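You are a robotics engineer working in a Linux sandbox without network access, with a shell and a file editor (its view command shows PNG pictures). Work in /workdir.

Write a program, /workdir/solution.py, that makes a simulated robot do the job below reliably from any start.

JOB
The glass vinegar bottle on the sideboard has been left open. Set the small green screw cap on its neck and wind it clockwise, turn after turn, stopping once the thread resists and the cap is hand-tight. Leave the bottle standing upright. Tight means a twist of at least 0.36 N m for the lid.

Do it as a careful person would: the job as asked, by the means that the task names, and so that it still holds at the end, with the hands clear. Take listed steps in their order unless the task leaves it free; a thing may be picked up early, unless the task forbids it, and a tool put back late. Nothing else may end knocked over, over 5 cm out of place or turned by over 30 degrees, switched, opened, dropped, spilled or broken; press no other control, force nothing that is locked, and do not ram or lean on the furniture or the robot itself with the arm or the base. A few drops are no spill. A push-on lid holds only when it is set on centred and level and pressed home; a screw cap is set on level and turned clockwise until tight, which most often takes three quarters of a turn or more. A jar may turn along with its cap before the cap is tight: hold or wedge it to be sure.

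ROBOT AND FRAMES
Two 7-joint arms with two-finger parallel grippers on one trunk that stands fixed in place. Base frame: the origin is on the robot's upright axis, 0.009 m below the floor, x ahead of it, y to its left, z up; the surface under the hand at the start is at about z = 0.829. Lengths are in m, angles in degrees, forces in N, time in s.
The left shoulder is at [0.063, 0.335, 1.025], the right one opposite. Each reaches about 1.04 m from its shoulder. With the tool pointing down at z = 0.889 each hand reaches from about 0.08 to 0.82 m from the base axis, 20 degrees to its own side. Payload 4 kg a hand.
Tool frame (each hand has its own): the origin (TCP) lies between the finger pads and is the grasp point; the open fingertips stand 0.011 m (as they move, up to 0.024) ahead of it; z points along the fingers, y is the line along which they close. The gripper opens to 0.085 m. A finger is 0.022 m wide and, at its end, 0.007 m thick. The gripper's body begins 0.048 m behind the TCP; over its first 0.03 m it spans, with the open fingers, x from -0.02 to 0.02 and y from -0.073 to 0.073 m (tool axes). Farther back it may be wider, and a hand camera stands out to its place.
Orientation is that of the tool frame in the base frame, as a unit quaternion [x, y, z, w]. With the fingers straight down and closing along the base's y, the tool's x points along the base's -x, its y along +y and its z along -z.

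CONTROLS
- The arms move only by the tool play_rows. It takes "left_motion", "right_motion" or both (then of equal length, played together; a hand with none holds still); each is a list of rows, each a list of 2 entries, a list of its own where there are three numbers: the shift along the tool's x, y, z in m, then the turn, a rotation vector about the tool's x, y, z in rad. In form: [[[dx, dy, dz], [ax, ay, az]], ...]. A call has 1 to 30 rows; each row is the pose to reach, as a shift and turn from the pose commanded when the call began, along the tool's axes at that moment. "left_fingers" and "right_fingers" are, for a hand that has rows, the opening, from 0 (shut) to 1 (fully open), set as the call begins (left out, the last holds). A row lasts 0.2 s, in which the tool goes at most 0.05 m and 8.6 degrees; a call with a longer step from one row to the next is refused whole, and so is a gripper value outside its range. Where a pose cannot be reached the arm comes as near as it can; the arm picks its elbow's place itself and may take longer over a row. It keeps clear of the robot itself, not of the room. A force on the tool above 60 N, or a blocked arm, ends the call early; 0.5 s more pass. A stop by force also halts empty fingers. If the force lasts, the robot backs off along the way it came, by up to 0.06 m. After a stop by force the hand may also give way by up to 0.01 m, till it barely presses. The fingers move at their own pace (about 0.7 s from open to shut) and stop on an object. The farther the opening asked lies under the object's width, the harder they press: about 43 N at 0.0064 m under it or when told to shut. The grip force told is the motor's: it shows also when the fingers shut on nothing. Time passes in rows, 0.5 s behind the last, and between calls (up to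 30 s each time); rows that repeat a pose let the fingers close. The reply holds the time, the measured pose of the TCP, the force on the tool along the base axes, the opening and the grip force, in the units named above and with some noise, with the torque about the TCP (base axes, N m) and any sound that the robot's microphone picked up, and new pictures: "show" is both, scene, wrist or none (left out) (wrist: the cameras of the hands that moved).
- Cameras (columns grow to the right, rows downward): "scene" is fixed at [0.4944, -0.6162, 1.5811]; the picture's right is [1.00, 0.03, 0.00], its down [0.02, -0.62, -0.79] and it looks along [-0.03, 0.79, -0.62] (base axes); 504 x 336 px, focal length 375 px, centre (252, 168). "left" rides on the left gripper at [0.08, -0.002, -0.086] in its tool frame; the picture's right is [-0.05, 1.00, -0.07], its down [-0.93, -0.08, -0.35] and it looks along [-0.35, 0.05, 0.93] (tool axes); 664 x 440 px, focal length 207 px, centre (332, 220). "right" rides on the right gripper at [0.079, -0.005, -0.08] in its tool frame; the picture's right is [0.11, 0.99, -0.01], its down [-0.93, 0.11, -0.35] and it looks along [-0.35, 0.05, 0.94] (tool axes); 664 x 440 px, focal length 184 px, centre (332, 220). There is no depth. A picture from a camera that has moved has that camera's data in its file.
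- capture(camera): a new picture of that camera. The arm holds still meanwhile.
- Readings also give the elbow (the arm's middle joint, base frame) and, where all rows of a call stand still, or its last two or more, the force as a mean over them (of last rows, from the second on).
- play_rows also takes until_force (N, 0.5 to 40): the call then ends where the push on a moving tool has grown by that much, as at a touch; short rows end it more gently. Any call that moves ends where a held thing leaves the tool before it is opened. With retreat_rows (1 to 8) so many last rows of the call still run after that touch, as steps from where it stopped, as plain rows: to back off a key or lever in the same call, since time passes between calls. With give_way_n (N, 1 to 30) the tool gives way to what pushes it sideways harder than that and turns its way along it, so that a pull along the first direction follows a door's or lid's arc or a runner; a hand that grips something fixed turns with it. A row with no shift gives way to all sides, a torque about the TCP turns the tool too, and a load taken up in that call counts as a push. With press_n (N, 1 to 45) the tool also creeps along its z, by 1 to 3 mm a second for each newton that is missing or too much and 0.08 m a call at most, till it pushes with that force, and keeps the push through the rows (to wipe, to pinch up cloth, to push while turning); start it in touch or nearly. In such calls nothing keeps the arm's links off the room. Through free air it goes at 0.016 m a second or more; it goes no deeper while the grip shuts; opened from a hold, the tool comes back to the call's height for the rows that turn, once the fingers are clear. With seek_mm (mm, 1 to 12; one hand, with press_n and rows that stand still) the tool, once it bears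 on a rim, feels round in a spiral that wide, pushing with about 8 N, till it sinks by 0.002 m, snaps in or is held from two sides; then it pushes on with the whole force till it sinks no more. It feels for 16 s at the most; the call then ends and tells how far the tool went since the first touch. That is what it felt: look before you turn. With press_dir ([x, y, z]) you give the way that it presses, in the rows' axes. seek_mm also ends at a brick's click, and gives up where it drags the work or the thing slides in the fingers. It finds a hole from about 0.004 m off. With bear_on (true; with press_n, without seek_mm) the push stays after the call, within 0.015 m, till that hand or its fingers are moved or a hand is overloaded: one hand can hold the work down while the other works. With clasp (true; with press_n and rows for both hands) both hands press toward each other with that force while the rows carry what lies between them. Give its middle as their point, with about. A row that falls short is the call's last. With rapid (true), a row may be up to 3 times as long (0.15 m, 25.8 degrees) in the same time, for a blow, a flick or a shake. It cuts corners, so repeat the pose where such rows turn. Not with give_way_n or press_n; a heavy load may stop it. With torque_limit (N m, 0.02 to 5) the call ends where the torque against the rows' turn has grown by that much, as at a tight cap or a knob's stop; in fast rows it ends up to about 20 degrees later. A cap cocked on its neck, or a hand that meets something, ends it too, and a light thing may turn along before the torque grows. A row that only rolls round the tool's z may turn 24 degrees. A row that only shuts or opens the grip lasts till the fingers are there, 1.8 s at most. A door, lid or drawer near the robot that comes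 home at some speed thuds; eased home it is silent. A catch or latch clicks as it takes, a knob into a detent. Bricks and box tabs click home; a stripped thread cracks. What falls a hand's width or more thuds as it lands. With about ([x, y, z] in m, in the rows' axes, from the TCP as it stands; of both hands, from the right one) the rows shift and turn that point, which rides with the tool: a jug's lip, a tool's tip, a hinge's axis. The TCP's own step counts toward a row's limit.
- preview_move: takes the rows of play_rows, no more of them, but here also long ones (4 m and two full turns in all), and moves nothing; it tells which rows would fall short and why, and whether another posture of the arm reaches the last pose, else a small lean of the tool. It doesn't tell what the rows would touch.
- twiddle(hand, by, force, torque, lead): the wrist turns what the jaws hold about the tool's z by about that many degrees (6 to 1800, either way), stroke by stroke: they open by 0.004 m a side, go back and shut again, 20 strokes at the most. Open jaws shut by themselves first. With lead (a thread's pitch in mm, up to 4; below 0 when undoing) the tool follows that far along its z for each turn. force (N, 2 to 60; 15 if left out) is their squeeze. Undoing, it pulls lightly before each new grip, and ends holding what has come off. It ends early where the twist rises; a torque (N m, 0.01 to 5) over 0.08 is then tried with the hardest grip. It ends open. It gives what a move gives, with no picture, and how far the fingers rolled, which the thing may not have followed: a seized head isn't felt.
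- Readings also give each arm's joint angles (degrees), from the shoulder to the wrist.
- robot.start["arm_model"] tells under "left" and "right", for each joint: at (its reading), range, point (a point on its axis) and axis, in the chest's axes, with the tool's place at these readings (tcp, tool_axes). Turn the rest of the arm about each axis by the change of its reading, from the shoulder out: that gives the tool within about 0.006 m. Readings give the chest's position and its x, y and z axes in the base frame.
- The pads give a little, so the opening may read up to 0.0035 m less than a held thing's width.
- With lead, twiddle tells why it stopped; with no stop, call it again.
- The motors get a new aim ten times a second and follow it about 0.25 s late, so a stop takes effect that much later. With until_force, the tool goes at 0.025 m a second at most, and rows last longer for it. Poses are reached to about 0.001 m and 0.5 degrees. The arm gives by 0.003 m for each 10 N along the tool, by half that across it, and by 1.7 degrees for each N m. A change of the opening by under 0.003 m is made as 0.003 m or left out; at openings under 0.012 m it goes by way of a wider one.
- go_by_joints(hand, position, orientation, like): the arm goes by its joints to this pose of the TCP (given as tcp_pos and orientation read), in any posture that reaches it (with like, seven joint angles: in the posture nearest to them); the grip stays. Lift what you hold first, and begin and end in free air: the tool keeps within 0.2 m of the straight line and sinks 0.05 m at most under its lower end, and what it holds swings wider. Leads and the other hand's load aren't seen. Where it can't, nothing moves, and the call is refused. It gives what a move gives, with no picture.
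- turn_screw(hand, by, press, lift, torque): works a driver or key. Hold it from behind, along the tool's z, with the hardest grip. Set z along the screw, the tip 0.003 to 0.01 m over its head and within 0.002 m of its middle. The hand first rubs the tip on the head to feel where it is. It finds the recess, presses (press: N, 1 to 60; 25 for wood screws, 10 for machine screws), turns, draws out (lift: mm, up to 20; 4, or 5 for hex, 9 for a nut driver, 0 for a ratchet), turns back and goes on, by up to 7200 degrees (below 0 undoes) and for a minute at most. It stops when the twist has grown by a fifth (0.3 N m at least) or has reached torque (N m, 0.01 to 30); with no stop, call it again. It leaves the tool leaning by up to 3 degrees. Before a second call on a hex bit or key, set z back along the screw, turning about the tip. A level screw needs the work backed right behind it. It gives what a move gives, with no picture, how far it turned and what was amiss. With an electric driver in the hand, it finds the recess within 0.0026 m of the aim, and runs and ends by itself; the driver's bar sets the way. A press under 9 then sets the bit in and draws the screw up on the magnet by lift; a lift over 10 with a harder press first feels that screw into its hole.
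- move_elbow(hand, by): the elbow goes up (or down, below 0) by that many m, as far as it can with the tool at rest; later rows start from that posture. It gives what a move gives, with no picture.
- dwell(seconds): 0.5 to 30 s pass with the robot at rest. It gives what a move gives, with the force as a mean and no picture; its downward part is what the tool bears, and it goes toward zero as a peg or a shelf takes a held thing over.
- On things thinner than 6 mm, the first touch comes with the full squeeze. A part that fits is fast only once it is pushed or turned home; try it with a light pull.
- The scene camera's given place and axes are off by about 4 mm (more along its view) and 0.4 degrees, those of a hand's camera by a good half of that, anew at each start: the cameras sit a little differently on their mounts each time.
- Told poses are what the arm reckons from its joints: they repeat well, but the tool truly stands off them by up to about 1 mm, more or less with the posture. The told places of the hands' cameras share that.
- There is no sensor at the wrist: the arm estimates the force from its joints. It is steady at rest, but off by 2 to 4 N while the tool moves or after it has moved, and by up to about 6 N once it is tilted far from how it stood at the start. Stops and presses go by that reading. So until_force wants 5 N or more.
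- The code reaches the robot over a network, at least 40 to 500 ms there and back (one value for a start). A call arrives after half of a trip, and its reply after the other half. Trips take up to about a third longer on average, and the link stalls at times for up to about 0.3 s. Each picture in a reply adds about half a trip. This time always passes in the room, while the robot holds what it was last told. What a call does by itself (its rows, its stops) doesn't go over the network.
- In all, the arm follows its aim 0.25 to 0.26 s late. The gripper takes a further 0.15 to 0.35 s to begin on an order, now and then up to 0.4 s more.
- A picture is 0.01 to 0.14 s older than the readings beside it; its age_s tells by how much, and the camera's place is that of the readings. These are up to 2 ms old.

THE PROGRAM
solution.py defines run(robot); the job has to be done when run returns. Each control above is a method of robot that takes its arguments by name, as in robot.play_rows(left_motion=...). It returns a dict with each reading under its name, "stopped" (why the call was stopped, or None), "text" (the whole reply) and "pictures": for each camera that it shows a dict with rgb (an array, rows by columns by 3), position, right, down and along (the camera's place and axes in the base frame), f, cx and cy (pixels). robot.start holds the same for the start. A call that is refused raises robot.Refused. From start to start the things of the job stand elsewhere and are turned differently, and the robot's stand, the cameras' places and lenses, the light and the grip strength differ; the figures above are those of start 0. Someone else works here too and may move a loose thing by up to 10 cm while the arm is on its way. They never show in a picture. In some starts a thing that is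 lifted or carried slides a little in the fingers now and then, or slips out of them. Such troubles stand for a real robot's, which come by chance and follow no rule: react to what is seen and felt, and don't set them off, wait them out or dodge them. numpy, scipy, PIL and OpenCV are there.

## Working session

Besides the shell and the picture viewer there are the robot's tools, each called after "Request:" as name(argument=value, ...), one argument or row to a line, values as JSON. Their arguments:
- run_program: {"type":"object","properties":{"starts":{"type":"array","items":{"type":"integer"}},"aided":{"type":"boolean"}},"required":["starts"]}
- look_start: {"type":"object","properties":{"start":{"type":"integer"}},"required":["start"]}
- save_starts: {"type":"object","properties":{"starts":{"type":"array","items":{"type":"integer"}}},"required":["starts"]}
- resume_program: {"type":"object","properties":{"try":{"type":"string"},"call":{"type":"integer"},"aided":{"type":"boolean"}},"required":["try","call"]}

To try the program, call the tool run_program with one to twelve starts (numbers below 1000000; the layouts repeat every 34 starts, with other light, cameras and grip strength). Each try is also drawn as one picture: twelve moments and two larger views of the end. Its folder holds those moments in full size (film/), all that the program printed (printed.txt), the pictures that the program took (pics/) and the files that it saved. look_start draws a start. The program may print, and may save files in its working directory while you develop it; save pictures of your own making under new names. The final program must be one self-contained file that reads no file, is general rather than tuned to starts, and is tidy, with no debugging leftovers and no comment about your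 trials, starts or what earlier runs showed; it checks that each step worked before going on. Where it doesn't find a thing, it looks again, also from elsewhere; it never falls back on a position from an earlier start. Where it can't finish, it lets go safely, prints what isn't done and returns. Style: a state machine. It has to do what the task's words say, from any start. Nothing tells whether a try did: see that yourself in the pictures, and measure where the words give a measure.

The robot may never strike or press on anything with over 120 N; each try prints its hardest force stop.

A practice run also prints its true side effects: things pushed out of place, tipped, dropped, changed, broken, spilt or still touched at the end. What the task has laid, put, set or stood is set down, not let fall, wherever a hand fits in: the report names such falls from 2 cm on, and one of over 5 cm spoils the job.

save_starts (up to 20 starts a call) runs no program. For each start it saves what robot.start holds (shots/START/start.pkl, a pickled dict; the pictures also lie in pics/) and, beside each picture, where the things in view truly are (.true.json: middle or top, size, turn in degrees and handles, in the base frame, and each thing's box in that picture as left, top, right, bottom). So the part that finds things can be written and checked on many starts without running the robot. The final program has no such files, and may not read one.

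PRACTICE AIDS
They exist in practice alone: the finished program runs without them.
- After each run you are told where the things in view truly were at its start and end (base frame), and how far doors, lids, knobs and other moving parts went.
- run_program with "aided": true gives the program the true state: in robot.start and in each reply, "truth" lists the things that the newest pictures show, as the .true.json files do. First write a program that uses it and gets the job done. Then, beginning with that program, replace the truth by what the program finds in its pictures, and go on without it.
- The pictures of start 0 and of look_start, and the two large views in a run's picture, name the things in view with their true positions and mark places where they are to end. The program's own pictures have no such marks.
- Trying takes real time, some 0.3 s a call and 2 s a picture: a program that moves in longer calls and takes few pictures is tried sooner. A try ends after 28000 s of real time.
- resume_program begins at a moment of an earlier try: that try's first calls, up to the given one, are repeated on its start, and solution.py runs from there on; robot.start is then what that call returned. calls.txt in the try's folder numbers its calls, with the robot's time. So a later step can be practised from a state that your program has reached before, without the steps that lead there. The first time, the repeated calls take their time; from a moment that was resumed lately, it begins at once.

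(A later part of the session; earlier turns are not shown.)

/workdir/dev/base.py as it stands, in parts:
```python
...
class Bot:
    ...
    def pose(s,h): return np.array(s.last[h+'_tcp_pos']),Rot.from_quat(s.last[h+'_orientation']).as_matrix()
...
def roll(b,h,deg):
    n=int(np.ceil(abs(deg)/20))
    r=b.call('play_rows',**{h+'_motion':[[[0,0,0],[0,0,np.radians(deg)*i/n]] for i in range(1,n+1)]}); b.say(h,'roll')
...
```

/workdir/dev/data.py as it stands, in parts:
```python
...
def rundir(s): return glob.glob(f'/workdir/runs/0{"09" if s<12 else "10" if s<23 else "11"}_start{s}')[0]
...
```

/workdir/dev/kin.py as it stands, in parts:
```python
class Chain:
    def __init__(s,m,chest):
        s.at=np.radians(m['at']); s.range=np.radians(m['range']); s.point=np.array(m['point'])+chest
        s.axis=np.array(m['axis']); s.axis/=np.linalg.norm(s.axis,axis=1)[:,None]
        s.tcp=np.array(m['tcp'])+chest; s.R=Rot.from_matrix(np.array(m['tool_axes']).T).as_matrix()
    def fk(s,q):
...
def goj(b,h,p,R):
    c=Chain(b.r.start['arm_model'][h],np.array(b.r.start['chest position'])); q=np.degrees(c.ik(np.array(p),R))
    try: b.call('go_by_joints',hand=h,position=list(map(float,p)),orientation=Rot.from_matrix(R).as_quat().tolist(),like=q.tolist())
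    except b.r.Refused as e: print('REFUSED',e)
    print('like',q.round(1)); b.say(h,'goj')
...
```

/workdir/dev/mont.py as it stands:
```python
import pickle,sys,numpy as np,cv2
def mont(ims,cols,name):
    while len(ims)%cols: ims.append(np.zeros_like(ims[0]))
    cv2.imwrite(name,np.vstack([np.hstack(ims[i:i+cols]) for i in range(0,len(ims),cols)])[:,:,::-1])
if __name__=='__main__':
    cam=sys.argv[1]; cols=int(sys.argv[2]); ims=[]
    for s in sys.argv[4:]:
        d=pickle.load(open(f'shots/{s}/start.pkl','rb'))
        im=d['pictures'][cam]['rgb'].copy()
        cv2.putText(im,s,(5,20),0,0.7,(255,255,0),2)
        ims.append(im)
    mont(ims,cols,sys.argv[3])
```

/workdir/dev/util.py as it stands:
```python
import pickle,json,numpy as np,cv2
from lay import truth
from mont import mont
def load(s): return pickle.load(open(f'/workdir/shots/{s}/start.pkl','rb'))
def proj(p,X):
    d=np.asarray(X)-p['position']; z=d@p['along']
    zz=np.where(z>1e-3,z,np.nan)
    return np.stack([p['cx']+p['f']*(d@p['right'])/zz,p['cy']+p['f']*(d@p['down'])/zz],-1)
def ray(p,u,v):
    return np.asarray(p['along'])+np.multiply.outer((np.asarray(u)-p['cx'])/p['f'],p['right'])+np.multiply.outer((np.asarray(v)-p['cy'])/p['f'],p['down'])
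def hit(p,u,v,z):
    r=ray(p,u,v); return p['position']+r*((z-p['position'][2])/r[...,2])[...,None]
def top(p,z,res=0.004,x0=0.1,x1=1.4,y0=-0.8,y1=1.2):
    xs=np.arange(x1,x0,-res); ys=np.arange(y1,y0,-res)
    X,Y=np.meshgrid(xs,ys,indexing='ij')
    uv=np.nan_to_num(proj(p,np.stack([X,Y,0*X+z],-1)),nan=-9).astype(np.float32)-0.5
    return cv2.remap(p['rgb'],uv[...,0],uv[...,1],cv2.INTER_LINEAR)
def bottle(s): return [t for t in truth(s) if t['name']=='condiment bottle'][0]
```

View /workdir/dev/m1.png

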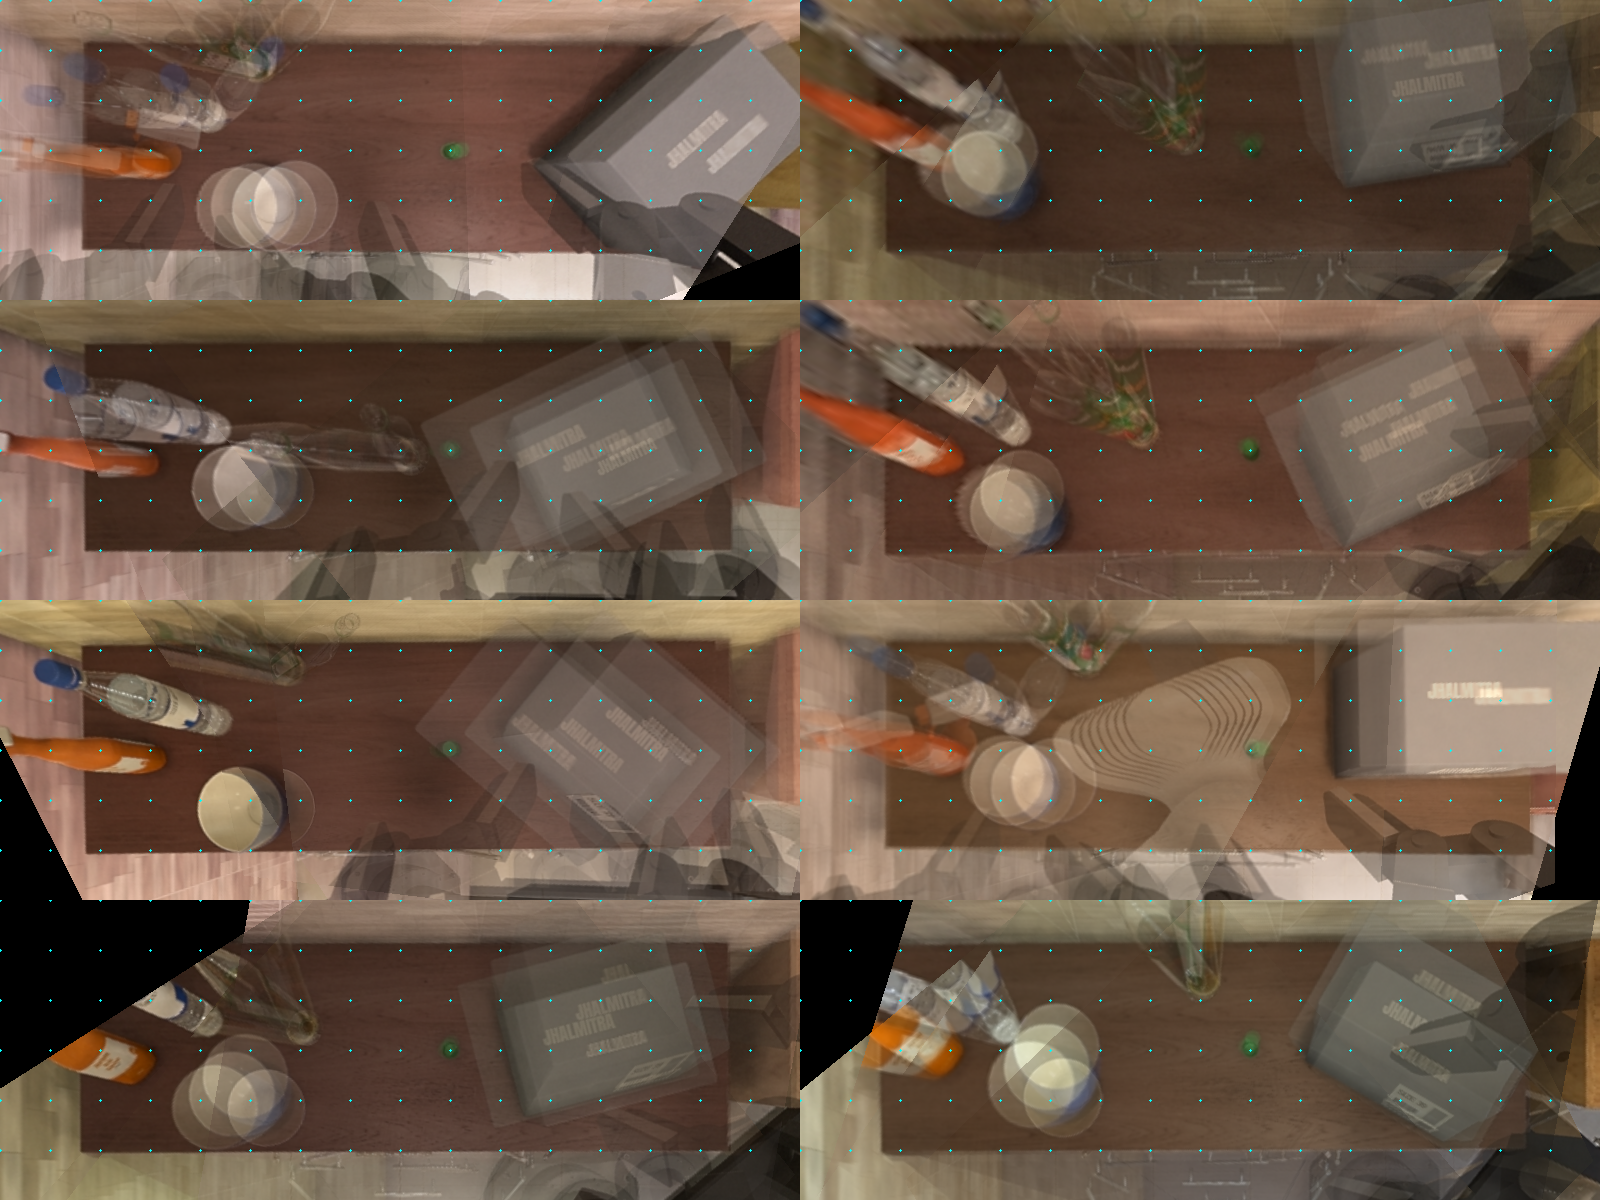

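```bash
mkdir -p /workdir/src; cd /workdir/src; cat > p0_head.py <<'E'
"""Screw the green cap onto the vinegar bottle.

One hand holds the bottle while the other sets the cap on and winds it tight. Where the two
hands cannot both work at the bottle, it is first moved along the sideboard and put back
afterwards. Places are in the robot's base frame, lengths in m, angles in degrees.
"""
from collections import namedtuple

import cv2
import numpy as np
from scipy.optimize import least_squares
from scipy.spatial.transform import Rotation

HANDS = ("left", "right")
OTHER = {"left": "right", "right": "left"}
UP = np.array([0.0, 0.0, 1.0])

# The shapes of the things.
CAP_RADIUS, CAP_HEIGHT = 0.0158, 0.018
BOTTLE_RADIUS, BOTTLE_HEIGHT = 0.033, 0.233
BOTTLE_PROFILE = ((0.0, 0.13, 0.145, 0.155, 0.17, 0.188, 0.2, 0.233),
                  (0.033, 0.033, 0.031, 0.028, 0.0215, 0.0145, 0.013, 0.013))
COLLAR_RADIUS, COLLAR_HEIGHT = 0.0145, 0.215
TOP_SIZE = (1.29, 0.418)
TOP_HEIGHTS = (0.78, 0.87)
BOX_SIZE, BOX_HEIGHT = (0.329, 0.229), 0.125
BOWL_RADIUS, BOWL_HEIGHT = 0.075, 0.068


class Setback(Exception):
    """A step did not work; the message says what was seen or felt."""


# ---------------------------------------------------------------- geometry

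def level(heading):
    """The level unit vector (or vectors) of a heading."""
    angle = np.radians(heading)
    return np.stack([np.cos(angle), np.sin(angle), np.zeros_like(angle)], -1)


def heading_of(vector):
    return np.degrees(np.arctan2(vector[..., 1], vector[..., 0]))


def wrapped(angle):
    return (angle + 180.0) % 360.0 - 180.0


def length(vector):
    return np.linalg.norm(vector, axis=-1)


def unit(vector):
    return vector / (length(vector)[..., None] + 1e-12)


def attitude(heading, pitch):
    """Tool axes (as columns): fingers along the heading and pitched down, camera on top."""
    ahead, angle = level(heading), np.radians(pitch)[..., None]
    z = ahead * np.cos(angle) - UP * np.sin(angle)
    x = ahead * np.sin(angle) + UP * np.cos(angle)
    return np.stack([x, np.cross(z, x), z], -1)


def tool_heading(axes):
    return float(wrapped(heading_of(axes[:, 1]) + 90.0))


def turn_between(first, second):
    """The rotation vector from the first axes to the second, told in the first."""
    return Rotation.from_matrix(first.T @ second).as_rotvec()


def lattice(centre, reach, step):
    """The points of a grid round a centre; reach is its half size along x, y and z."""
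    spans = [np.arange(-round(r / step), round(r / step) + 1) * step for r in reach]
    return centre + np.stack(np.meshgrid(*spans, indexing="ij"), -1).reshape(-1, 3)


class Slab(namedtuple("Slab", "centre heading size")):
    """A level rectangle."""

    def local(self, points):
        return (points - self.centre) @ np.stack([level(self.heading), level(self.heading + 90), UP], -1)

    def outside(self, points):
        """How far points lie outside it as seen from above; below zero within."""
        beyond = np.abs(self.local(points)[..., :2]) - np.array(self.size) / 2
        return length(np.maximum(beyond, 0)) + np.minimum(beyond.max(-1), 0)

    def spots(self, margin, step):
        grid = lattice(np.zeros(3), (self.size[0] / 2 - margin, self.size[1] / 2 - margin, 0), step)
        return self.centre + grid @ np.stack([level(self.heading), level(self.heading + 90), UP])


E
cat > p1_arm.py <<'E'
# ---------------------------------------------------------------- the arms' shape and joints

FULL_OPENING = 0.085
UPPER_ARM, FOREARM, WRIST_TO_TCP = 0.421, 0.314, 0.31


def hand_balls(opening):
    """Balls (x, y, z, radius in the tool frame) that cover a hand with its camera and wrist."""
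    half = opening / 2
    tip = np.interp(opening, (0.0, 0.03, 0.055, FULL_OPENING), (0.024, 0.0225, 0.0195, 0.011))
    finger = [(0, half + 0.005, tip - 0.009, 0.010), (0, half + 0.007, tip - 0.026, 0.011),
              (0, half + 0.018, tip - 0.050, 0.018), (0, 0.042 + 0.3 * half, -0.068, 0.021)]
    mirrored = [(x, -y, z, radius) for x, y, z, radius in finger]
    body = [(0, 0, -0.072, 0.028), (-0.036, 0, -0.097, 0.024), (0, 0, -0.115, 0.041), (0, 0, -0.155, 0.041),
            (0, 0, -0.195, 0.041), (0, 0, -0.235, 0.042), (0, 0, -0.275, 0.05), (0, 0, -0.31, 0.058),
            (0.085, 0, -0.097, 0.022), (0.055, 0.026, -0.147, 0.025), (0.055, -0.026, -0.147, 0.025)]
    return np.array(finger + mirrored + body)


def arm_balls(tcp, axes, elbow, opening):
    """Centres and radii of balls that cover hand and forearm; poses may come as arrays."""
    hand = hand_balls(opening)
    centres = tcp[..., None, :] + hand[:, :3] @ np.swapaxes(axes, -1, -2)
    wrist = (tcp - WRIST_TO_TCP * axes[..., 2])[..., None, :]
    forearm = wrist + np.linspace(0.2, 1, 5)[:, None] * (elbow[..., None, :] - wrist)
    return np.concatenate([centres, forearm], -2), np.r_[hand[:, 3], 0.05, 0.05, 0.055, 0.06, 0.075]


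class Chain:
    """The kinematics of one arm."""

    def __init__(self, model, chest):
        self.at, self.limits = np.array(model["at"]), np.array(model["range"])
        self.points, self.axes = np.array(model["point"]) + chest, unit(np.array(model["axis"]))
        self.tcp = np.array(model["tcp"]) + chest
        self.tool = Rotation.from_matrix(np.array(model["tool_axes"]).T).as_matrix()
        self.shoulder = np.r_[self.points[0, :2], self.points[1, 2]]

    def forward(self, joints):
        """TCP, tool axes, joint points and joint axes at these joint angles."""
        turn, shift, points, axes = np.eye(3), np.zeros(3), [], []
        turns = Rotation.from_rotvec(self.axes * np.radians(joints - self.at)[:, None]).as_matrix()
        for point, axis, own in zip(self.points, self.axes, turns):
            points.append(turn @ point + shift)
            axes.append(turn @ axis)
            shift, turn = shift + turn @ (point - own @ point), turn @ own
        return turn @ self.tcp + shift, turn @ self.tool, np.array(points), np.array(axes)

    def raised_elbow(self, tcp, axes):
        """Where the elbow is when it points up, and the reach (m) that the pose leaves to spare."""
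        span = tcp - WRIST_TO_TCP * axes[..., 2] - self.shoulder
        distance, along = length(span)[..., None], unit(span)
        foot = (distance ** 2 + UPPER_ARM ** 2 - FOREARM ** 2) / (2 * distance)
        rise = np.sqrt(np.maximum(UPPER_ARM ** 2 - foot ** 2, 0))
        elbow = foot * along + rise * unit(UP - along * along[..., 2:])
        bend = np.degrees(np.arccos(np.clip(np.sum(unit(span - elbow) * axes[..., 2], -1), -1, 1)))
        spare = np.minimum(UPPER_ARM + FOREARM - 0.008 - distance[..., 0], length(span[..., :2]) - 0.15)
        spare = np.minimum(spare, np.minimum(distance[..., 0] - 0.29, (108 - bend) * 0.002))
        return self.shoulder + elbow, spare

    def joints_for(self, tcp, axes):
        """The joint angles for a pose, with the elbow up and the wrist least wound."""
        azimuth = heading_of(tcp - WRIST_TO_TCP * axes[:, 2] - self.shoulder)
        free, found = [0, 1, 3, 4, 5, 6], []
        for twist, bend in ((0, 35), (0, -35), (80, 35), (80, -35)):
            joints = np.array([azimuth * self.axes[0, 2], 25, 0, 80, twist, bend, -twist], float)
            for _ in range(60):
                at, tool, points, spins = self.forward(joints)
                miss = np.r_[tcp - at, 0.3 * tool @ turn_between(tool, axes)]
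                if length(miss) < 2e-4:
                    break
                slope = np.vstack([np.cross(spins, at - points).T, 0.3 * spins.T])[:, free]
                step = np.degrees(np.linalg.solve(slope.T @ slope + 1e-4 * np.eye(6), slope.T @ miss))
                joints[free] += step * min(1.0, 20 / np.abs(step).max())
                joints = np.clip(wrapped(joints), *self.limits.T)
            found.append((max(length(miss), 1e-3) * 1e5 + abs(joints[4]) + abs(joints[6]), joints))
        return min(found, key=lambda entry: entry[0])[1]


E
cat > p2_vision.py <<'E'
# ---------------------------------------------------------------- seeing

def blurred(image, sigma):
    return cv2.GaussianBlur(image, (0, 0), sigma)


def edge_field(shades, floor):
    """Edge directions as doubled-angle vectors, near unit length where the contrast tops the floor."""
    across = cv2.Sobel(shades, cv2.CV_32F, 1, 0, scale=0.125)
    down = cv2.Sobel(shades, cv2.CV_32F, 0, 1, scale=0.125)
    xx, yy, xy = (across * across).mean(-1), (down * down).mean(-1), (across * down).mean(-1)
    return np.stack([yy - xx, -2 * xy], -1) / (xx + yy + floor ** 2)[..., None]


def doubled(direction):
    x, y = np.moveaxis(unit(direction), -1, 0)
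    return np.stack([x * x - y * y, 2 * x * y], -1)


class View:
    """A picture with its camera, its colour and edge maps, and the part that the arms leave open."""

    def __init__(self, picture, arms):
        self.origin = np.array(picture["position"], float)
        self.axes = np.array([picture["right"], picture["down"], picture["along"]], float)
        self.focal, self.middle = picture["f"], np.array([picture["cx"], picture["cy"]]) - 0.5
        self.shades = np.log(blurred(np.asarray(picture["rgb"], np.float32), 0.7) + 12)
        self.open = np.ones(self.shades.shape[:2], np.float32)
        for centres, radii in arms:
            for pixel, depth, radius in zip(self.pixels(centres), self.depth(centres), radii):
                if depth > 1.2 * radius:
                    cv2.circle(self.open, tuple(int(v) for v in pixel), int(1.1 * self.focal * radius / depth), 0, -1)
        red, green, blue = np.moveaxis(self.shades, -1, 0)
        self.green = green - np.maximum(red, blue)
        self.blue = np.clip((blue - np.maximum(red, green - 0.15) - 0.1) / 0.25, 0, 1)
        self.orange = np.clip(np.minimum(red - green - 0.35, red - blue - 0.8) / 0.2, 0, 1)
        self.bright = self.shades.mean(-1)
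        tint = green - 0.75 * red - 0.25 * blue
        self.green_line = np.minimum(cv2.morphologyEx(tint, cv2.MORPH_TOPHAT, np.ones((9, 9))) / 0.2, 1.5)
        self.edges = edge_field(self.shades, 0.02)

    def depth(self, points):
        return (points - self.origin) @ self.axes[2]

    def pixels(self, points):
        local = (points - self.origin) @ self.axes.T
        flat = local[..., :2] / np.maximum(local[..., 2:], 1e-4)
        return np.clip(self.middle + self.focal * flat, -9999, 9999)

    def sight(self, pixel):
        return np.r_[(pixel - self.middle) / self.focal, 1.0] @ self.axes

    def at_height(self, pixel, heights):
        sight = self.sight(pixel)
        return self.origin + np.multiply.outer((heights - self.origin[2]) / sight[2], sight)

    def read(self, image, points):
        """A map's values where a table (n by m) of points shows; zero off the picture."""
        return cv2.remap(image, self.pixels(points).astype(np.float32), None, cv2.INTER_LINEAR)

    def edge_along(self, points, tangents):
        direction = doubled(self.pixels(points + 0.002 * tangents) - self.pixels(points))
        return np.sum(self.read(self.edges, points) * direction, -1)


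def evidence(views, cue, doubt=0.7):
    """The mean of a cue over the views that show it; cue(view) gives (points, values), n by m each."""
    total, weight = 0.0, doubt
    for view in views:
        points, values = cue(view)
        shown = view.read(view.open, points)
        total, weight = total + (values * shown).mean(-1), weight + shown.mean(-1)
    return total / weight


def best_spot(score, spots, refinements):
    """The spot that scores highest, refined on finer grids (reach, step), and its score."""
    values = score(spots)
    for reach, step in refinements:
        spots = lattice(spots[values.argmax()], reach, step)
        values = score(spots)
    return spots[values.argmax()], float(values.max())


def green_patches(view):
    """The outlines (pixels) of the clearly green patches of a view."""
    outlines, _ = cv2.findContours((view.green > 0.14).astype(np.uint8), cv2.RETR_EXTERNAL, cv2.CHAIN_APPROX_NONE)
    return [outline[:, 0].astype(float) for outline in outlines if len(outline) >= 6]


def cap_score(views, centres):
    """High where the views show a green spot of the cap's size with no green round it."""
    def cue(view):
        sight = unit(centres - view.origin)
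        side = unit(np.cross(sight, view.axes[1]))
        ring = level(np.arange(0, 360, 30))
        spokes = ring[:, :1] * side[:, None] + ring[:, 1:2] * np.cross(sight, side)[:, None]
        green = np.clip((view.green - 0.06) / 0.14, 0, 1)
        inner, outer = centres[:, None] + 0.008 * spokes, centres[:, None] + 0.026 * spokes
        return inner, view.read(green, inner) - 2 * view.read(green, outer)
    return evidence(views, cue)


def find_cap(views, top_heights):
    """The middle of the cap, lying on a top of one of these heights, and its score."""
    heights = np.asarray(top_heights) + CAP_HEIGHT / 2
    spots = [view.at_height(patch.mean(0), heights) for view in views for patch in green_patches(view)]
    if not spots:
        return None, 0.0
    reach = (0.006, 0.006, 0.006 if len(heights) > 1 else 0)
    return best_spot(lambda centres: cap_score(views, centres), np.concatenate(spots), [(reach, 0.002)])


def cap_rims(centre, axis):
    side = unit(np.cross(axis, (0.6, 0.8, 0.0) if abs(axis[2]) > 0.5 else UP))
    ring = CAP_RADIUS * level(np.arange(0, 360, 6))[:, :2] @ np.stack([side, np.cross(axis, side)])
    return centre + np.concatenate([ring + axis * CAP_HEIGHT / 2, ring - axis * CAP_HEIGHT / 2])


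COMPASS = level(np.arange(0, 360, 15))[:, :2]


def cap_extents(view, centre):
    """How far (pixels) the green patch at a place extends in each compass direction, or None."""
    zoom, half = 4, int(2.4 * view.focal * CAP_RADIUS / max(view.depth(centre), 0.05)) + 5
    corner = np.round(view.pixels(centre)).astype(int) - half
    if corner.min() < 0 or np.any(corner + 2 * half >= view.green.shape[::-1]):
        return None
    cut = view.green[corner[1]:corner[1] + 2 * half, corner[0]:corner[0] + 2 * half]
    cut = cv2.resize(cut, None, fx=zoom, fy=zoom, interpolation=cv2.INTER_CUBIC)
    if cut.max() < 0.16:
        return None
    limit = max(0.5 * (np.median(cut[cut > 0.14]) + np.percentile(cut, 30)), 0.04)
    outlines, _ = cv2.findContours((cut > limit).astype(np.uint8), cv2.RETR_EXTERNAL, cv2.CHAIN_APPROX_NONE)
    outline = max(outlines, key=lambda line: cv2.pointPolygonTest(line, (half * zoom, half * zoom), True))
    return ((corner + (outline[:, 0] + 0.5) / zoom - 0.5) @ COMPASS.T).max(0)


def fit_cap(views, guess, keep_height):
    """Fit the standing cap's outline to the views: its middle, and the misfit in m."""
    shown = [(view, cap_extents(view, guess)) for view in views]
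    shown = [(view, extents) for view, extents in shown if extents is not None]
    if not shown:
        return guess, np.inf

    def misfit(centre):
        gaps = [((view.pixels(cap_rims(centre, UP)) @ COMPASS.T).max(0) - extents) * view.depth(guess) / view.focal
                for view, extents in shown]
        gaps = [gap - 0.7 * gap.mean() for gap in gaps]
        return 1000 * np.r_[np.concatenate(gaps), (centre[2] - guess[2]) * (100 if keep_height else 0.1)]

    fit = least_squares(misfit, guess, loss="soft_l1", f_scale=0.7, x_scale=0.001)
    return fit.x, float(np.abs(fit.fun).mean()) / 1000


def find_slab(views, middle, size, reach, turn_step, dark):
    """The level rectangle of a given size, at the height of middle, that the views outline best."""
    step = 0.005
    count = 2 * round(reach / step) + 1
    plane = lattice(middle, (reach, reach, 0), step).reshape(count, count, 3).swapaxes(0, 1)
    field, weight = 0.0, 1.0
    for view in views:
        shown = cv2.erode(view.read(view.open, plane), np.ones((5, 5)))[..., None]
        shades = view.read(view.shades, plane)
        slope = np.stack(np.gradient(blurred(shades.mean(-1), 1.5))[::-1], -1)
        slope /= length(slope)[..., None] + 0.03
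        field, weight = field + np.dstack([edge_field(shades, 0.03), slope]) * shown, weight + shown
    field = blurred((field / weight).astype(np.float32), 0.8)
    long, short = (int(round(side / step / 2)) for side in size)
    best = (-np.inf, None)
    for heading in np.arange(0, 180, turn_step):
        warp = cv2.getRotationMatrix2D((count // 2, count // 2), float(heading), 1.0)
        turned = cv2.warpAffine(field, warp, (count, count))
        along, across = level(heading)[:2], level(heading + 90)[:2]
        edge, total = turned[..., :2] @ doubled(along), 0.0
        for sign in (1, -1):
            sides = cv2.blur(edge + sign * dark * turned[..., 2:] @ across, (2 * long, 1))
            ends = cv2.blur(-edge + sign * dark * turned[..., 2:] @ along, (1, 2 * short))
            total = total + 0.3 * np.roll(sides, -sign * short, 0) + 0.2 * np.roll(ends, -sign * long, 1)
        total = total[short:-short, long:-long]
        row, column = np.unravel_index(total.argmax(), total.shape)
        if total[row, column] > best[0]:
            offset = (column + long - count // 2) * level(heading) + (row + short - count // 2) * level(heading + 90)
            best = (float(total[row, column]), Slab(middle + step * offset, float(heading), size))
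    return best[1], best[0]


def collar_score(views, feet):
    """High where the views show the green collar on the neck of a bottle standing at these feet."""
    def cue(view):
        spokes = level(heading_of(view.origin - feet)[:, None] + np.linspace(-110, 110, 15))
        points = feet[:, None] + COLLAR_HEIGHT * UP + COLLAR_RADIUS * spokes
        beside = points + 0.006 * spokes - 0.006 * UP
        return points, view.read(view.green_line, points) - 0.5 * view.read(view.green_line, beside)
    return evidence(views, cue)


def flank_score(views, feet):
    """High where the views show the two flanks of a bottle standing at these feet."""
    heights = np.tile(np.linspace(0.02, 0.23, 12), 2)
    widths = np.interp(heights, *BOTTLE_PROFILE) * np.repeat([1, -1], 12)
    slopes = (np.interp(heights + 0.001, *BOTTLE_PROFILE) * np.repeat([1, -1], 12) - widths) / 0.001

    def cue(view):
        side = level(heading_of(view.origin - feet) + 90)[:, None]
        points = feet[:, None] + heights[:, None] * UP + widths[:, None] * side
        return points, view.edge_along(points, UP + slopes[:, None] * side)
    return evidence(views, cue)


def find_bottle(views, spots):
    """The foot of the vinegar bottle among these spots, and its score."""
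    def score(feet):
        return np.sqrt(np.maximum(collar_score(views, feet), 0) * np.maximum(flank_score(views, feet), 0))
    return best_spot(score, spots, [((0.006, 0.006, 0), 0.001)])


def find_coloured(views, spots, colour, heights, radius):
    """The foot of an upright thing that shows a colour at these heights, and its score."""
    offsets = np.concatenate([height * UP + radius * level(np.arange(0, 360, 60)) for height in heights])

    def score(feet):
        points = feet[:, None] + offsets
        return evidence(views, lambda view: (points, view.read(getattr(view, colour), points)), doubt=1.5)
    return best_spot(score, spots, [((0.008, 0.008, 0), 0.002)])


def find_bowl(views, spots):
    """The foot of the bowl, a round rim that is bright within, and its score."""
    spokes = level(np.arange(0, 360, 20))

    def score(feet):
        def cue(view):
            rim = feet[:, None] + BOWL_HEIGHT * UP + BOWL_RADIUS * spokes
            step = view.read(view.bright, rim - 0.008 * spokes) - view.read(view.bright, rim + 0.008 * spokes)
            return rim + 0.008 * spokes, np.clip(step / 0.5, -1, 1)
        return evidence(views, cue, doubt=1.5)
    return best_spot(score, spots, [((0.008, 0.008, 0), 0.002)])


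E
cd ../dev; cat > lib.py <<'E'
import glob
exec(''.join(open(f).read() for f in sorted(glob.glob('/workdir/src/p*.py'))))
import pickle,json,time
from data import LAY,rundir
from mont import mont
def arms(st): return [arm_balls(np.array(st[h+'_tcp_pos']),Rotation.from_quat(st[h+'_orientation']).as_matrix(),np.array(st[h+'_elbow']),st[h+'_width']) for h in HANDS]
def getviews(s):
    out={}
    for f in sorted(glob.glob(rundir(s)+'/snap*.pkl')):
        d=pickle.load(open(f,'rb')); v=out[f.split('_')[-1][:-4]]=View(d['pic'],arms(d['state'])); v.rgb=d['pic']['rgb']
    st=pickle.load(open(rundir(s)+'/start.pkl','rb'))
    for c,p in st['pictures'].items(): v=out['0'+c[0]]=View(p,arms(st)); v.rgb=p['rgb']
    return out
E
cat > t_vis.py <<'E'
from lib import *
import sys
W={}
for s in range(34):
    t=time.time(); V=getviews(s); T=LAY[s]; z=T['bottle']['foot_top_z'][0]
    vs=[V[k] for k in ('0l','0r','S','L1','L2','R1','R2')]
    def e(n,p): return '%4.0f'%(1000*length(p[:2]-T[n]['centre'][:2])) if n in T else '   ?'
    c,sc=find_cap(vs,np.arange(*TOP_HEIGHTS,0.004)); c,mis=fit_cap([v for v in vs if cap_score([v],c[None])[0]>0.4],c,False)
    z0=c[2]-.009
    top,st=find_slab(vs,np.r_[c[:2],z0],TOP_SIZE,1.3,1,1.0)
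    box,sb=find_slab(vs,top.centre+BOX_HEIGHT*UP,BOX_SIZE,0.8,2,0.0)
    b,s1=find_bottle(vs,top.spots(0.025,0.005)); sp=top.spots(0.025,0.01)
    w,s2=find_coloured(vs,sp,'blue',[.21],.009); o,s3=find_coloured(vs,sp,'orange',[.02,.1,.13,.16],.009); bo,s4=find_bowl(vs,sp)
    print(s,'cap',e('cap',c),'%.2f z%5.1f m%.1f'%(sc,1000*(z0-z),mis*1000),'top %.2f'%st,(top.local(c)[:2]*1000).round(),top.heading-T['cap']['yaw'] if 'cap' in T else '?','box',e('box',box.centre),'%.2f'%sb,(box.heading-T['box']['yaw']+90)%180-90 if 'box' in T else '?','bot',e('bottle',b),'%.2f'%s1,'wat',e('water',w),'%.2f'%s2,'spr',e('spray',o),'%.2f'%s3,'bowl',e('bowl',bo),'%.2f'%s4,'%.0fs'%(time.time()-t))
    W[s]=dict(cap=c,top=tuple(top),box=tuple(box),bottle=b,water=w,spray=o,bowl=bo)
pickle.dump(W,open('worlds.pkl','wb'))
E
python3 t_vis.py
```

```text
0 cap    1 0.91 z  0.9 m1.6 top 0.85 [-90.  10.] 0.0 box    5 0.51 0.0 bot    2 0.42 wat    5 0.82 spr   32 0.72 bowl    4 0.79 4s
1 cap    5 0.87 z  4.2 m2.4 top 0.57 [-95.  15.] 0.0 box    7 0.42 0.0 bot   11 0.47 wat    ? 0.15 spr    ? 0.29 bowl    ? 0.55 4s
2 cap    2 0.64 z -3.3 m1.6 top 0.62 [-85.  10.] 0.0 box    3 0.45 0.0 bot    1 0.40 wat    ? 0.07 spr    ? 0.56 bowl    5 0.52 4s
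3 cap    2 0.82 z  1.3 m2.6 top 0.65 [-95.  10.] 0.0 box    4 0.41 0.0 bot    9 0.31 wat   12 0.25 spr    ? 0.49 bowl    3 0.54 4s
4 cap    3 0.49 z  1.1 m1.6 top 0.89 [-90.  10.] 0.0 box    4 0.62 0.0 bot    5 0.47 wat    ? 0.57 spr    ? 0.55 bowl    4 0.64 4s
5 cap    3 0.80 z -2.1 m2.2 top 0.62 [-90.  10.] 0.0 box    2 0.47 0.0 bot    4 0.42 wat   29 0.39 spr    ? 0.55 bowl    4 0.66 4s
6 cap    1 0.88 z  6.3 m2.6 top 0.81 [-95.  10.] 0.0 box    7 0.46 0.0 bot    2 0.36 wat    6 0.62 spr    3 0.55 bowl    5 0.69 4s
7 cap    3 0.90 z -3.3 m1.5 top 0.71 [-90.  10.] 1.0 box    2 0.52 0.0 bot    2 0.41 wat    5 0.78 spr   32 0.67 bowl    5 0.70 4s
8 cap    3 0.90 z  4.3 m2.2 top 0.76 [-90.  10.] 0.0 box    6 0.43 0.0 bot    2 0.47 wat    6 0.77 spr   38 0.56 bowl    5 0.77 4s
9 cap    4 0.82 z  5.9 m1.8 top 0.54 [30. 15.] 0.0 box    8 0.49 0.0 bot    7 0.42 wat 1161 0.17 spr    ? 0.50 bowl    6 0.66 4s
10 cap    2 0.90 z  2.9 m1.8 top 0.70 [-90.  10.] 0.0 box    4 0.45 1.0 bot    2 0.41 wat   29 0.38 spr    ? 0.62 bowl    2 0.71 4s
11 cap    3 0.82 z  6.9 m2.6 top 0.75 [-90.  10.] 1.0 box    2 0.51 1.0 bot    7 0.44 wat   20 0.42 spr    ? 0.39 bowl    ? 0.56 4s
12 cap    2 0.68 z  1.9 m3.0 top 0.62 [-85.  10.] 0.0 box    3 0.43 1.0 bot   11 0.39 wat   23 0.28 spr    ? 0.54 bowl    8 0.66 4s
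13 cap    3 0.82 z  6.8 m1.8 top 0.62 [-90.  10.] 0.0 box    5 0.52 -1.0 bot    2 0.47 wat  215 0.09 spr    ? 0.45 bowl    4 0.69 4s
14 cap    2 0.89 z  1.9 m2.1 top 0.74 [-85.  10.] 0.0 box    3 0.56 0.0 bot    1 0.37 wat    ? 0.13 spr    ? 0.32 bowl    1 0.62 4s
15 cap    5 0.85 z  3.9 m2.5 top 0.57 [-95.  10.] 0.0 box    6 0.45 1.0 bot   10 0.40 wat   14 0.40 spr    ? 0.57 bowl    3 0.67 4s
16 cap    7 0.64 z -9.5 m2.8 top 0.65 [-95.  10.] 1.0 box    4 0.41 0.0 bot    8 0.40 wat   11 0.40 spr   30 0.51 bowl    9 0.51 4s
17 cap    2 0.78 z -4.3 m1.3 top 0.54 [-90.  10.] 0.0 box    2 0.46 -1.0 bot    2 0.44 wat    4 0.38 spr    ? 0.56 bowl    5 0.67 4s
18 cap    ? 0.91 z -2.8 m1.4 top 0.85 [-95.  10.] ? box    6 0.46 1.0 bot  115 0.35 wat    3 0.80 spr   36 0.67 bowl    4 0.81 4s
19 cap    1 0.87 z 10.6 m2.8 top 0.64 [-90.  10.] 0.0 box    9 0.32 1.0 bot    4 0.30 wat    7 0.70 spr   10 0.50 bowl    5 0.66 4s
20 cap    4 0.91 z  1.0 m1.3 top 0.49 [-90.  10.] 0.0 box    6 0.56 0.0 bot    5 0.47 wat    ? 0.15 spr    ? 0.33 bowl    ? 0.63 4s
21 cap    4 0.79 z -0.2 m2.1 top 0.59 [-90.  15.] 0.0 box    4 0.49 0.0 bot    5 0.39 wat    ? 0.09 spr    ? 0.51 bowl    ? 0.63 4s
22 cap    3 0.82 z  0.6 m3.0 top 0.68 [-90.  10.] 0.0 box    4 0.44 0.0 bot    5 0.27 wat    8 0.68 spr   43 0.65 bowl    6 0.78 4s
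23 cap    1 0.68 z  1.9 m2.7 top 0.73 [-90.  10.] 0.0 box    1 0.42 0.0 bot    4 0.36 wat    5 0.75 spr   42 0.61 bowl    2 0.66 4s
24 cap    ? 0.84 z  6.8 m2.3 top 0.78 [-90.  10.] ? box    ? 0.45 ? bot    2 0.36 wat    9 0.59 spr   43 0.61 bowl    7 0.74 4s
25 cap    2 0.91 z -2.0 m1.8 top 0.75 [-95.  10.] 1.0 box    5 0.38 0.0 bot    1 0.50 wat    1 0.82 spr    4 0.66 bowl    1 0.75 4s
26 cap    1 0.74 z  0.3 m1.4 top 0.72 [-90.  10.] 0.0 box    2 0.53 -1.0 bot    1 0.35 wat  217 0.11 spr    ? 0.26 bowl    6 0.71 4s
27 cap    1 0.89 z  2.8 m2.0 top 0.81 [-90.  10.] 0.0 box    2 0.56 0.0 bot    1 0.54 wat    ? 0.43 spr    ? 0.59 bowl    ? 0.62 4s
28 cap    4 0.89 z  3.3 m2.1 top 0.58 [-85.  10.] 0.0 box    3 0.48 -1.0 bot    5 0.55 wat    ? 0.40 spr    ? 0.46 bowl    ? 0.65 4s
29 cap    5 0.66 z  6.2 m2.7 top 0.58 [-85.  15.] 1.0 box    3 0.37 1.0 bot    7 0.33 wat   16 0.64 spr    ? 0.50 bowl    ? 0.62 4s
30 cap    1 0.85 z  1.2 m1.5 top 0.60 [30. 10.] 0.0 box    3 0.48 -1.0 bot    1 0.50 wat    ? 0.13 spr    ? 0.46 bowl    2 0.77 4s
31 cap    2 0.91 z  2.6 m2.6 top 0.61 [-95.  10.] 0.0 box    2 0.53 -1.0 bot    2 0.37 wat  460 0.09 spr    ? 0.65 bowl    2 0.74 4s
32 cap    1 0.91 z  1.1 m2.2 top 0.72 [-90.  10.] 0.0 box    2 0.43 -1.0 bot    5 0.36 wat   16 0.40 spr    ? 0.40 bowl    2 0.75 4s
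33 cap    3 0.72 z  8.1 m2.2 top 0.55 [-90.  15.] 1.0 box    6 0.48 0.0 bot   11 0.31 wat   16 0.19 spr    ? 0.50 bowl   11 0.70 4s
```

```bash
cd /workdir/src; cat > p3_plan.py <<'E'
# ---------------------------------------------------------------- planning

CAP_OPENING = 0.05
HEADINGS = np.arange(-110.0, 111.0, 5.0)
CAP_PITCHES = np.array([30.0, 37.0, 45.0, 55.0, 65.0, 75.0])
BOTTLE_GRIPS = np.array([(20.0, 0.075), (20.0, 0.095), (20.0, 0.115), (10.0, 0.095), (10.0, 0.115)])
STROKE_STEPS = 9
LEAST_ROOM, FAIR_ROOM, AMPLE_ROOM = 0.004, 0.016, 0.03
BOTTLE_TIERS = ((BOTTLE_RADIUS, 0.15), (0.024, 0.178), (0.017, 0.24))

Grip = namedtuple("Grip", "hand heading pitch height")
Work = namedtuple("Work", "room pick hold stroke")
Shift = namedtuple("Shift", "room source take target leave")


def cap_grip_height(pitch):
    """The TCP's height over the cap's lower edge at which the pads end just above that edge."""
    return 0.0222 * np.sin(np.radians(pitch)) + 0.011 * np.cos(np.radians(pitch)) + 0.003


def cap_pose(foot, heading, pitch):
    """The pose that has the lowest corners of the pads on the sides of a cap with this foot."""
    corner = 0.0222 * np.cos(np.radians(pitch)) - 0.011 * np.sin(np.radians(pitch))
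    setback = np.maximum(corner - 0.002, -0.003)
    return foot + cap_grip_height(pitch)[..., None] * UP - setback[..., None] * level(heading), attitude(heading, pitch)


def bottle_pose(foot, heading, pitch, height):
    return foot + np.asarray(height)[..., None] * UP, attitude(heading, pitch)


def post_distance(points, foot, radius, height):
    aside, above = length((points - foot)[..., :2]) - radius, points[..., 2] - foot[2] - height
    return np.hypot(np.maximum(aside, 0), np.maximum(above, 0)) + np.minimum(np.maximum(aside, above), 0)


def bottle_posts(foot):
    return [(foot, radius, height) for radius, height in BOTTLE_TIERS]


class Room:
    """The sideboard's top, the walls at it and the things on it that are to be left alone."""

    def __init__(self, chains, top, box, posts):
        self.chains, self.top, self.box, self.posts = chains, top, box, posts
        self.walls = []
        for quarter, gap in enumerate((0.04, 0.005, 0.04, 0.005)):
            outward = level(top.heading + 90 * quarter)
            edge = top.centre @ outward + top.size[quarter % 2] / 2
            if all(chain.shoulder @ outward < edge - 0.1 for chain in chains.values()):
                self.walls.append((outward, edge + gap))

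    def clearance(self, centres, radii, posts=()):
        """The least gap between a set of balls and the surroundings; fingers may touch the top."""
        gaps = [edge - centres @ outward for outward, edge in self.walls]
        gaps += [post_distance(centres, *post) for post in [*self.posts, *posts]]
        gaps.append(centres[..., 2] - self.top.centre[2] + AMPLE_ROOM)
        if self.box is not None:
            aside, above = self.box.outside(centres), centres[..., 2] - self.box.centre[2]
            gaps.append(np.where((aside > 0) & (above > 0), np.hypot(aside, above), np.maximum(aside, above)))
        return (np.min(gaps, 0) - radii).min(-1)

    def leeway(self, hand, tcp, axes, opening, posts=(), approach=()):
        """The room (gap or spare reach) that poses leave, also when shifted by each approach offset."""
        least = np.inf
        for offset in (0.0, *approach):
            elbow, spare = self.chains[hand].raised_elbow(tcp + offset, axes)
            gap = self.clearance(*arm_balls(tcp + offset, axes, elbow, opening), posts)
            least = np.minimum(least, np.minimum(gap, spare + 0.01))
        return least

    def bottle_leeway(self, hand, foot):
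        """The room for taking the bottle, by grip and heading."""
        tcp, axes = bottle_pose(foot, HEADINGS, BOTTLE_GRIPS[:, :1], BOTTLE_GRIPS[:, 1:])
        return self.leeway(hand, tcp, axes, FULL_OPENING, approach=[-back * axes[..., 2] for back in (0.04, 0.08)])

    def pick_leeway(self, hand, cap_foot, bottle_foot):
        """The room for picking up the cap, by pitch and heading."""
        tcp, axes = cap_pose(cap_foot, HEADINGS, CAP_PITCHES[:, None])
        return self.leeway(hand, tcp, axes, CAP_OPENING, bottle_posts(bottle_foot), [0.03 * UP])


def gaps_between_hands():
    """The gap between holding and winding hand, by bottle grip, cap pitch and difference of headings."""
    def balls(pose, opening):
        hand = hand_balls(opening)
        return pose[0][..., None, :] + hand[:, :3] @ np.swapaxes(pose[1], -1, -2), hand[:, 3]
    low, low_radii = balls(bottle_pose(np.zeros(3), 0.0, *BOTTLE_GRIPS.T), 2 * BOTTLE_RADIUS)
    high, high_radii = balls(cap_pose(0.219 * UP, HEADINGS - HEADINGS[0], CAP_PITCHES[:, None]), CAP_OPENING)
    gaps = length(low[:, None, None, :, None] - high[None, :, :, None]) - low_radii[:, None] - high_radii
    return gaps.min((-1, -2))


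HAND_GAPS = gaps_between_hands()


def merit(*rooms):
    """Ranks choices by their tightest room first, and by the other rooms next."""
    rooms = np.minimum(np.broadcast_arrays(*rooms), AMPLE_ROOM)
    return rooms.min(0) + 0.2 * rooms.mean(0)


def slant(room, hand, foot):
    """A small cost, by heading, for hands that point askew to their arm."""
    return 3e-5 * np.abs(HEADINGS - heading_of(foot - room.chains[hand].shoulder))


def plan_work(room, bottle_foot, cap_foot=None, held=None):
    """The best way to cap a bottle at this foot. The cap lies at cap_foot, is held, or sits on the neck."""
    best, index = (-np.inf, None), np.arange(len(HEADINGS))
    for winder in (held.hand,) if held else HANDS:
        holder = OTHER[winder]
        hold = room.bottle_leeway(holder, bottle_foot)
        tcp, axes = cap_pose(bottle_foot + BOTTLE_HEIGHT * UP, HEADINGS, CAP_PITCHES[:, None])
        wind = room.leeway(winder, tcp, axes, CAP_OPENING)
        pick = np.ones_like(wind) if cap_foot is None else room.pick_leeway(winder, cap_foot, bottle_foot)
        if held:
            pick[CAP_PITCHES != held.pitch] = -1.0
        apart = (index[:, None] - index) * (1 if winder == "left" else -1)
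        between = np.where(apart >= 0, HAND_GAPS[:, :, np.abs(apart)], -1.0)
        free = np.minimum(between, wind[:, None])  # by grip, pitch, holding heading, winding heading
        stroke = np.lib.stride_tricks.sliding_window_view(free, STROKE_STEPS + 1, -1).min(-1)
        rooms = np.broadcast_arrays(stroke, hold[:, None, :, None], pick.max(-1)[:, None, None])
        value = (merit(*rooms) - 1e-4 * np.abs(CAP_PITCHES - 55)[:, None, None]
                 - slant(room, holder, bottle_foot)[:, None]
                 - slant(room, winder, bottle_foot)[STROKE_STEPS // 2:][:stroke.shape[-1]])
        choice = grip, pitch, heading, first = np.unravel_index(value.argmax(), value.shape)
        if value[choice] > best[0]:
            lying = bottle_foot if cap_foot is None else cap_foot
            pick_heading = HEADINGS[(merit(pick[pitch]) - slant(room, winder, lying)).argmax()]
            best = (value[choice], Work(min(each[choice] for each in rooms),
                                        Grip(winder, pick_heading, CAP_PITCHES[pitch], 0.0),
                                        Grip(holder, HEADINGS[heading], *BOTTLE_GRIPS[grip]),
                                        (HEADINGS[first + STROKE_STEPS], HEADINGS[first])))
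    return best[1]


def plan_shift(room, source, target, cap_foot=None, turn=None):
    """The best way to move the bottle straight along the top, if asked with a given turn."""
    line = np.linspace(source, target, 16)[1:] + 0.01 * UP
    posts = [] if cap_foot is None else [(cap_foot, CAP_RADIUS, CAP_HEIGHT)]
    lane = room.clearance(line[:, None] + 0.025 * UP, BOTTLE_RADIUS)
    lane = min([lane.min() if lane.argmin() not in (0, len(line) - 1) else max(lane.min(), FAIR_ROOM)]
               + [post_distance(line, *post).min() - BOTTLE_RADIUS for post in posts])
    best, index = (-np.inf, None), np.arange(len(HEADINGS))
    turns = HEADINGS - HEADINGS[:, None]
    for hand in HANDS:
        take, leave = room.bottle_leeway(hand, source), room.bottle_leeway(hand, target)
        midway = room.bottle_leeway(hand, (source + target) / 2)[:, (index[:, None] + index) // 2]
        rooms = np.broadcast_arrays(take[:, :, None], leave[:, None], midway, lane)
        cost = 2e-5 * np.abs(turns) if turn is None else 1e-3 * np.maximum(np.abs(turns - turn) - 10, 0)
        value = merit(*rooms) - cost - slant(room, hand, source)[:, None] - slant(room, hand, target)
        value += 0.02 * BOTTLE_GRIPS[:, 1, None, None]
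        choice = grip, first, last = np.unravel_index(value.argmax(), value.shape)
        if value[choice] > best[0]:
            best = (value[choice], Shift(min(each[choice] for each in rooms),
                                         source, Grip(hand, HEADINGS[first], *BOTTLE_GRIPS[grip]),
                                         target, Grip(hand, HEADINGS[last], *BOTTLE_GRIPS[grip])))
    return best[1]


def plan_better_place(room, bottle_foot, cap_foot):
    """The shift of the bottle after which the hands have the most room to cap it, or None."""
    spots = room.top.spots(0.06, 0.03)
    reach = np.max([length((spots - chain.shoulder)[:, :2]) for chain in room.chains.values()], 0)
    spots = spots[(reach < 1.01) & (room.clearance(spots[:, None] + 0.05 * UP, BOTTLE_RADIUS) > AMPLE_ROOM)]
    best = (-np.inf, None)
    for spot in sorted(spots, key=lambda spot: length(spot - bottle_foot)):
        toll = 0.02 * length(spot - bottle_foot)
        if 0.025 - toll < best[0]:
            break
        shift = plan_shift(room, bottle_foot, spot, cap_foot)
        if shift.room - toll > best[0]:
            least = min(shift.room, plan_work(room, spot, cap_foot).room, 0.025)
            best = max(best, (least - toll, shift._replace(room=least)), key=lambda entry: entry[0])
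    return best[1]


E
cd ../dev; cat >> lib.py <<'E'
def trueroom(s):
    W=pickle.load(open('/workdir/dev/worlds.pkl','rb'))[s]; T=LAY[s]; z=T['bottle']['foot_top_z'][0]
    st=pickle.load(open(rundir(s)+'/start.pkl','rb'))
    ch={h:Chain(st['arm_model'][h],np.array(st['chest position'])) for h in HANDS}
    P={n:np.r_[T[n]['centre'][:2] if n in T else W[n][:2],z] for n in ('cap','bottle','water','spray','bowl')}
    top=Slab(*W['top']); top=top._replace(centre=P['cap']+0.09*level(top.heading)-0.01*level(top.heading+90))
    box=Slab(*W['box']); box=box._replace(centre=np.r_[box.centre[:2],z+.125])
    posts=[(P['spray'],.06,.23),(P['bowl'],.076,.068)]
    if 'water' in T or top.local(P['water'])[0]>.3: posts+=[(P['water'],.033,.165),(P['water'],.02,.22)]
    return Room(ch,top,box,posts),P,st
def g(x): return '%s%d/%d/%d'%(x.hand[0].upper(),x.heading,x.pitch,x.height*1000)
def w(x): return 'room %3.0f pick %s hold %s stroke %d..%d'%(x.room*1000,g(x.pick),g(x.hold),*x.stroke)
E
cat > t_plan.py <<'E'
from lib import *
for s in range(34):
    t=time.time(); R,P,st=trueroom(s); x=plan_work(R,P['bottle'],P['cap']); o=f'{s} '+w(x)
    if x.room<FAIR_ROOM:
        sh=plan_better_place(R,P['bottle'],P['cap'])
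        o=o[:12]+' || shift %3.0f %s->%s %s d%.2f '%(sh.room*1000,g(sh.take),g(sh.leave),sh.target[:2].round(2),length(sh.target-sh.source))+w(plan_work(R,sh.target,P['cap']))
    print(o,'%.0fs'%(time.time()-t))
E
python3 t_plan.py
```

```text
0 room  20 pick L-45/55/0 hold R30/20/75 stroke 15..-30 0s
1 room  32 pick R-5/37/0 hold L-25/10/95 stroke 45..0 0s
2 room  30 pick L-55/37/0 hold R15/20/75 stroke 0..-45 0s
3 room  31 pick L-20/37/0 hold R30/20/75 stroke 15..-30 0s
4 room  15 p || shift  25 L-10/20/115->L-10/20/115 [0.46 0.59] d0.04 room  26 pick L65/65/0 hold R60/20/95 stroke 60..15 0s
5 room  32 pick L-25/55/0 hold R30/20/75 stroke 10..-35 0s
6 room  35 pick L-50/55/0 hold R45/10/95 stroke 10..-35 0s
7 room  31 pick L-50/45/0 hold R20/20/75 stroke 10..-35 0s
8 room  33 pick L-50/55/0 hold R75/10/95 stroke 10..-35 0s
9 room  32 pick L-30/37/0 hold R15/20/75 stroke 5..-40 0s
10 room  31 pick L-25/45/0 hold R30/20/75 stroke 10..-35 0s
11 room -126 || shift  25 L20/20/115->L-10/20/115 [0.53 0.56] d0.22 room  29 pick L55/55/0 hold R55/10/115 stroke 55..10 1s
12 room   9  || shift  25 L-15/20/115->L-15/20/115 [0.95 0.11] d0.03 room  29 pick L-40/30/0 hold R15/20/75 stroke 10..-35 0s
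13 room  31 pick L-20/37/0 hold R30/20/75 stroke 15..-30 0s
14 room  32 pick R-5/37/0 hold L-20/10/95 stroke 50..5 0s
15 room  28 pick L-25/30/0 hold R15/20/75 stroke 5..-40 0s
16 room -260 || shift  25 L25/20/115->L-10/20/115 [0.4  0.59] d0.34 room  31 pick L65/75/0 hold R70/20/75 stroke 65..20 0s
17 room  11  || shift  25 L-20/20/115->L-20/20/115 [0.95 0.05] d0.02 room  26 pick L-30/30/0 hold R25/10/95 stroke 5..-40 0s
18 room  18 pick L-45/55/0 hold R60/10/95 stroke 15..-30 0s
19 room  32 pick L-55/55/0 hold R40/10/95 stroke 5..-40 0s
20 room  37 pick R10/45/0 hold L-30/10/95 stroke 40..-5 0s
21 room  34 pick R-20/45/0 hold L-20/10/95 stroke 50..5 0s
22 room  26 pick L-45/37/0 hold R15/20/75 stroke 15..-30 0s
23 room  29 pick L-50/45/0 hold R25/20/75 stroke 5..-40 0s
24 room  31 pick L-35/45/0 hold R30/20/75 stroke 10..-35 0s
25 room   5  || shift   5 R85/10/115->R80/10/115 [0.63 0.17] d0.03 room  21 pick L-55/55/0 hold R80/10/95 stroke 10..-35 5s
26 room -57  || shift  25 L-5/20/115->L-5/20/115 [0.86 0.23] d0.12 room  26 pick L-25/45/0 hold R15/20/75 stroke 15..-30 0s
27 room  16  || shift  25 L-5/20/115->L-10/20/115 [0.7  0.42] d0.05 room  26 pick L10/55/0 hold R35/20/95 stroke 35..-10 0s
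28 room  36 pick R-5/45/0 hold L-25/10/95 stroke 50..5 0s
29 room -76  || shift  25 L5/20/115->L-10/20/115 [0.5  0.56] d0.22 room  30 pick L65/65/0 hold R65/10/95 stroke 55..10 1s
30 room  32 pick R-45/45/0 hold L-30/20/75 stroke 30..-15 0s
31 room  34 pick L-25/37/0 hold R0/20/75 stroke 0..-45 0s
32 room  19 pick L-25/30/0 hold R-5/20/75 stroke -5..-50 0s
33 room  30 pick L-60/30/0 hold R5/20/75 stroke 5..-40 0s
```

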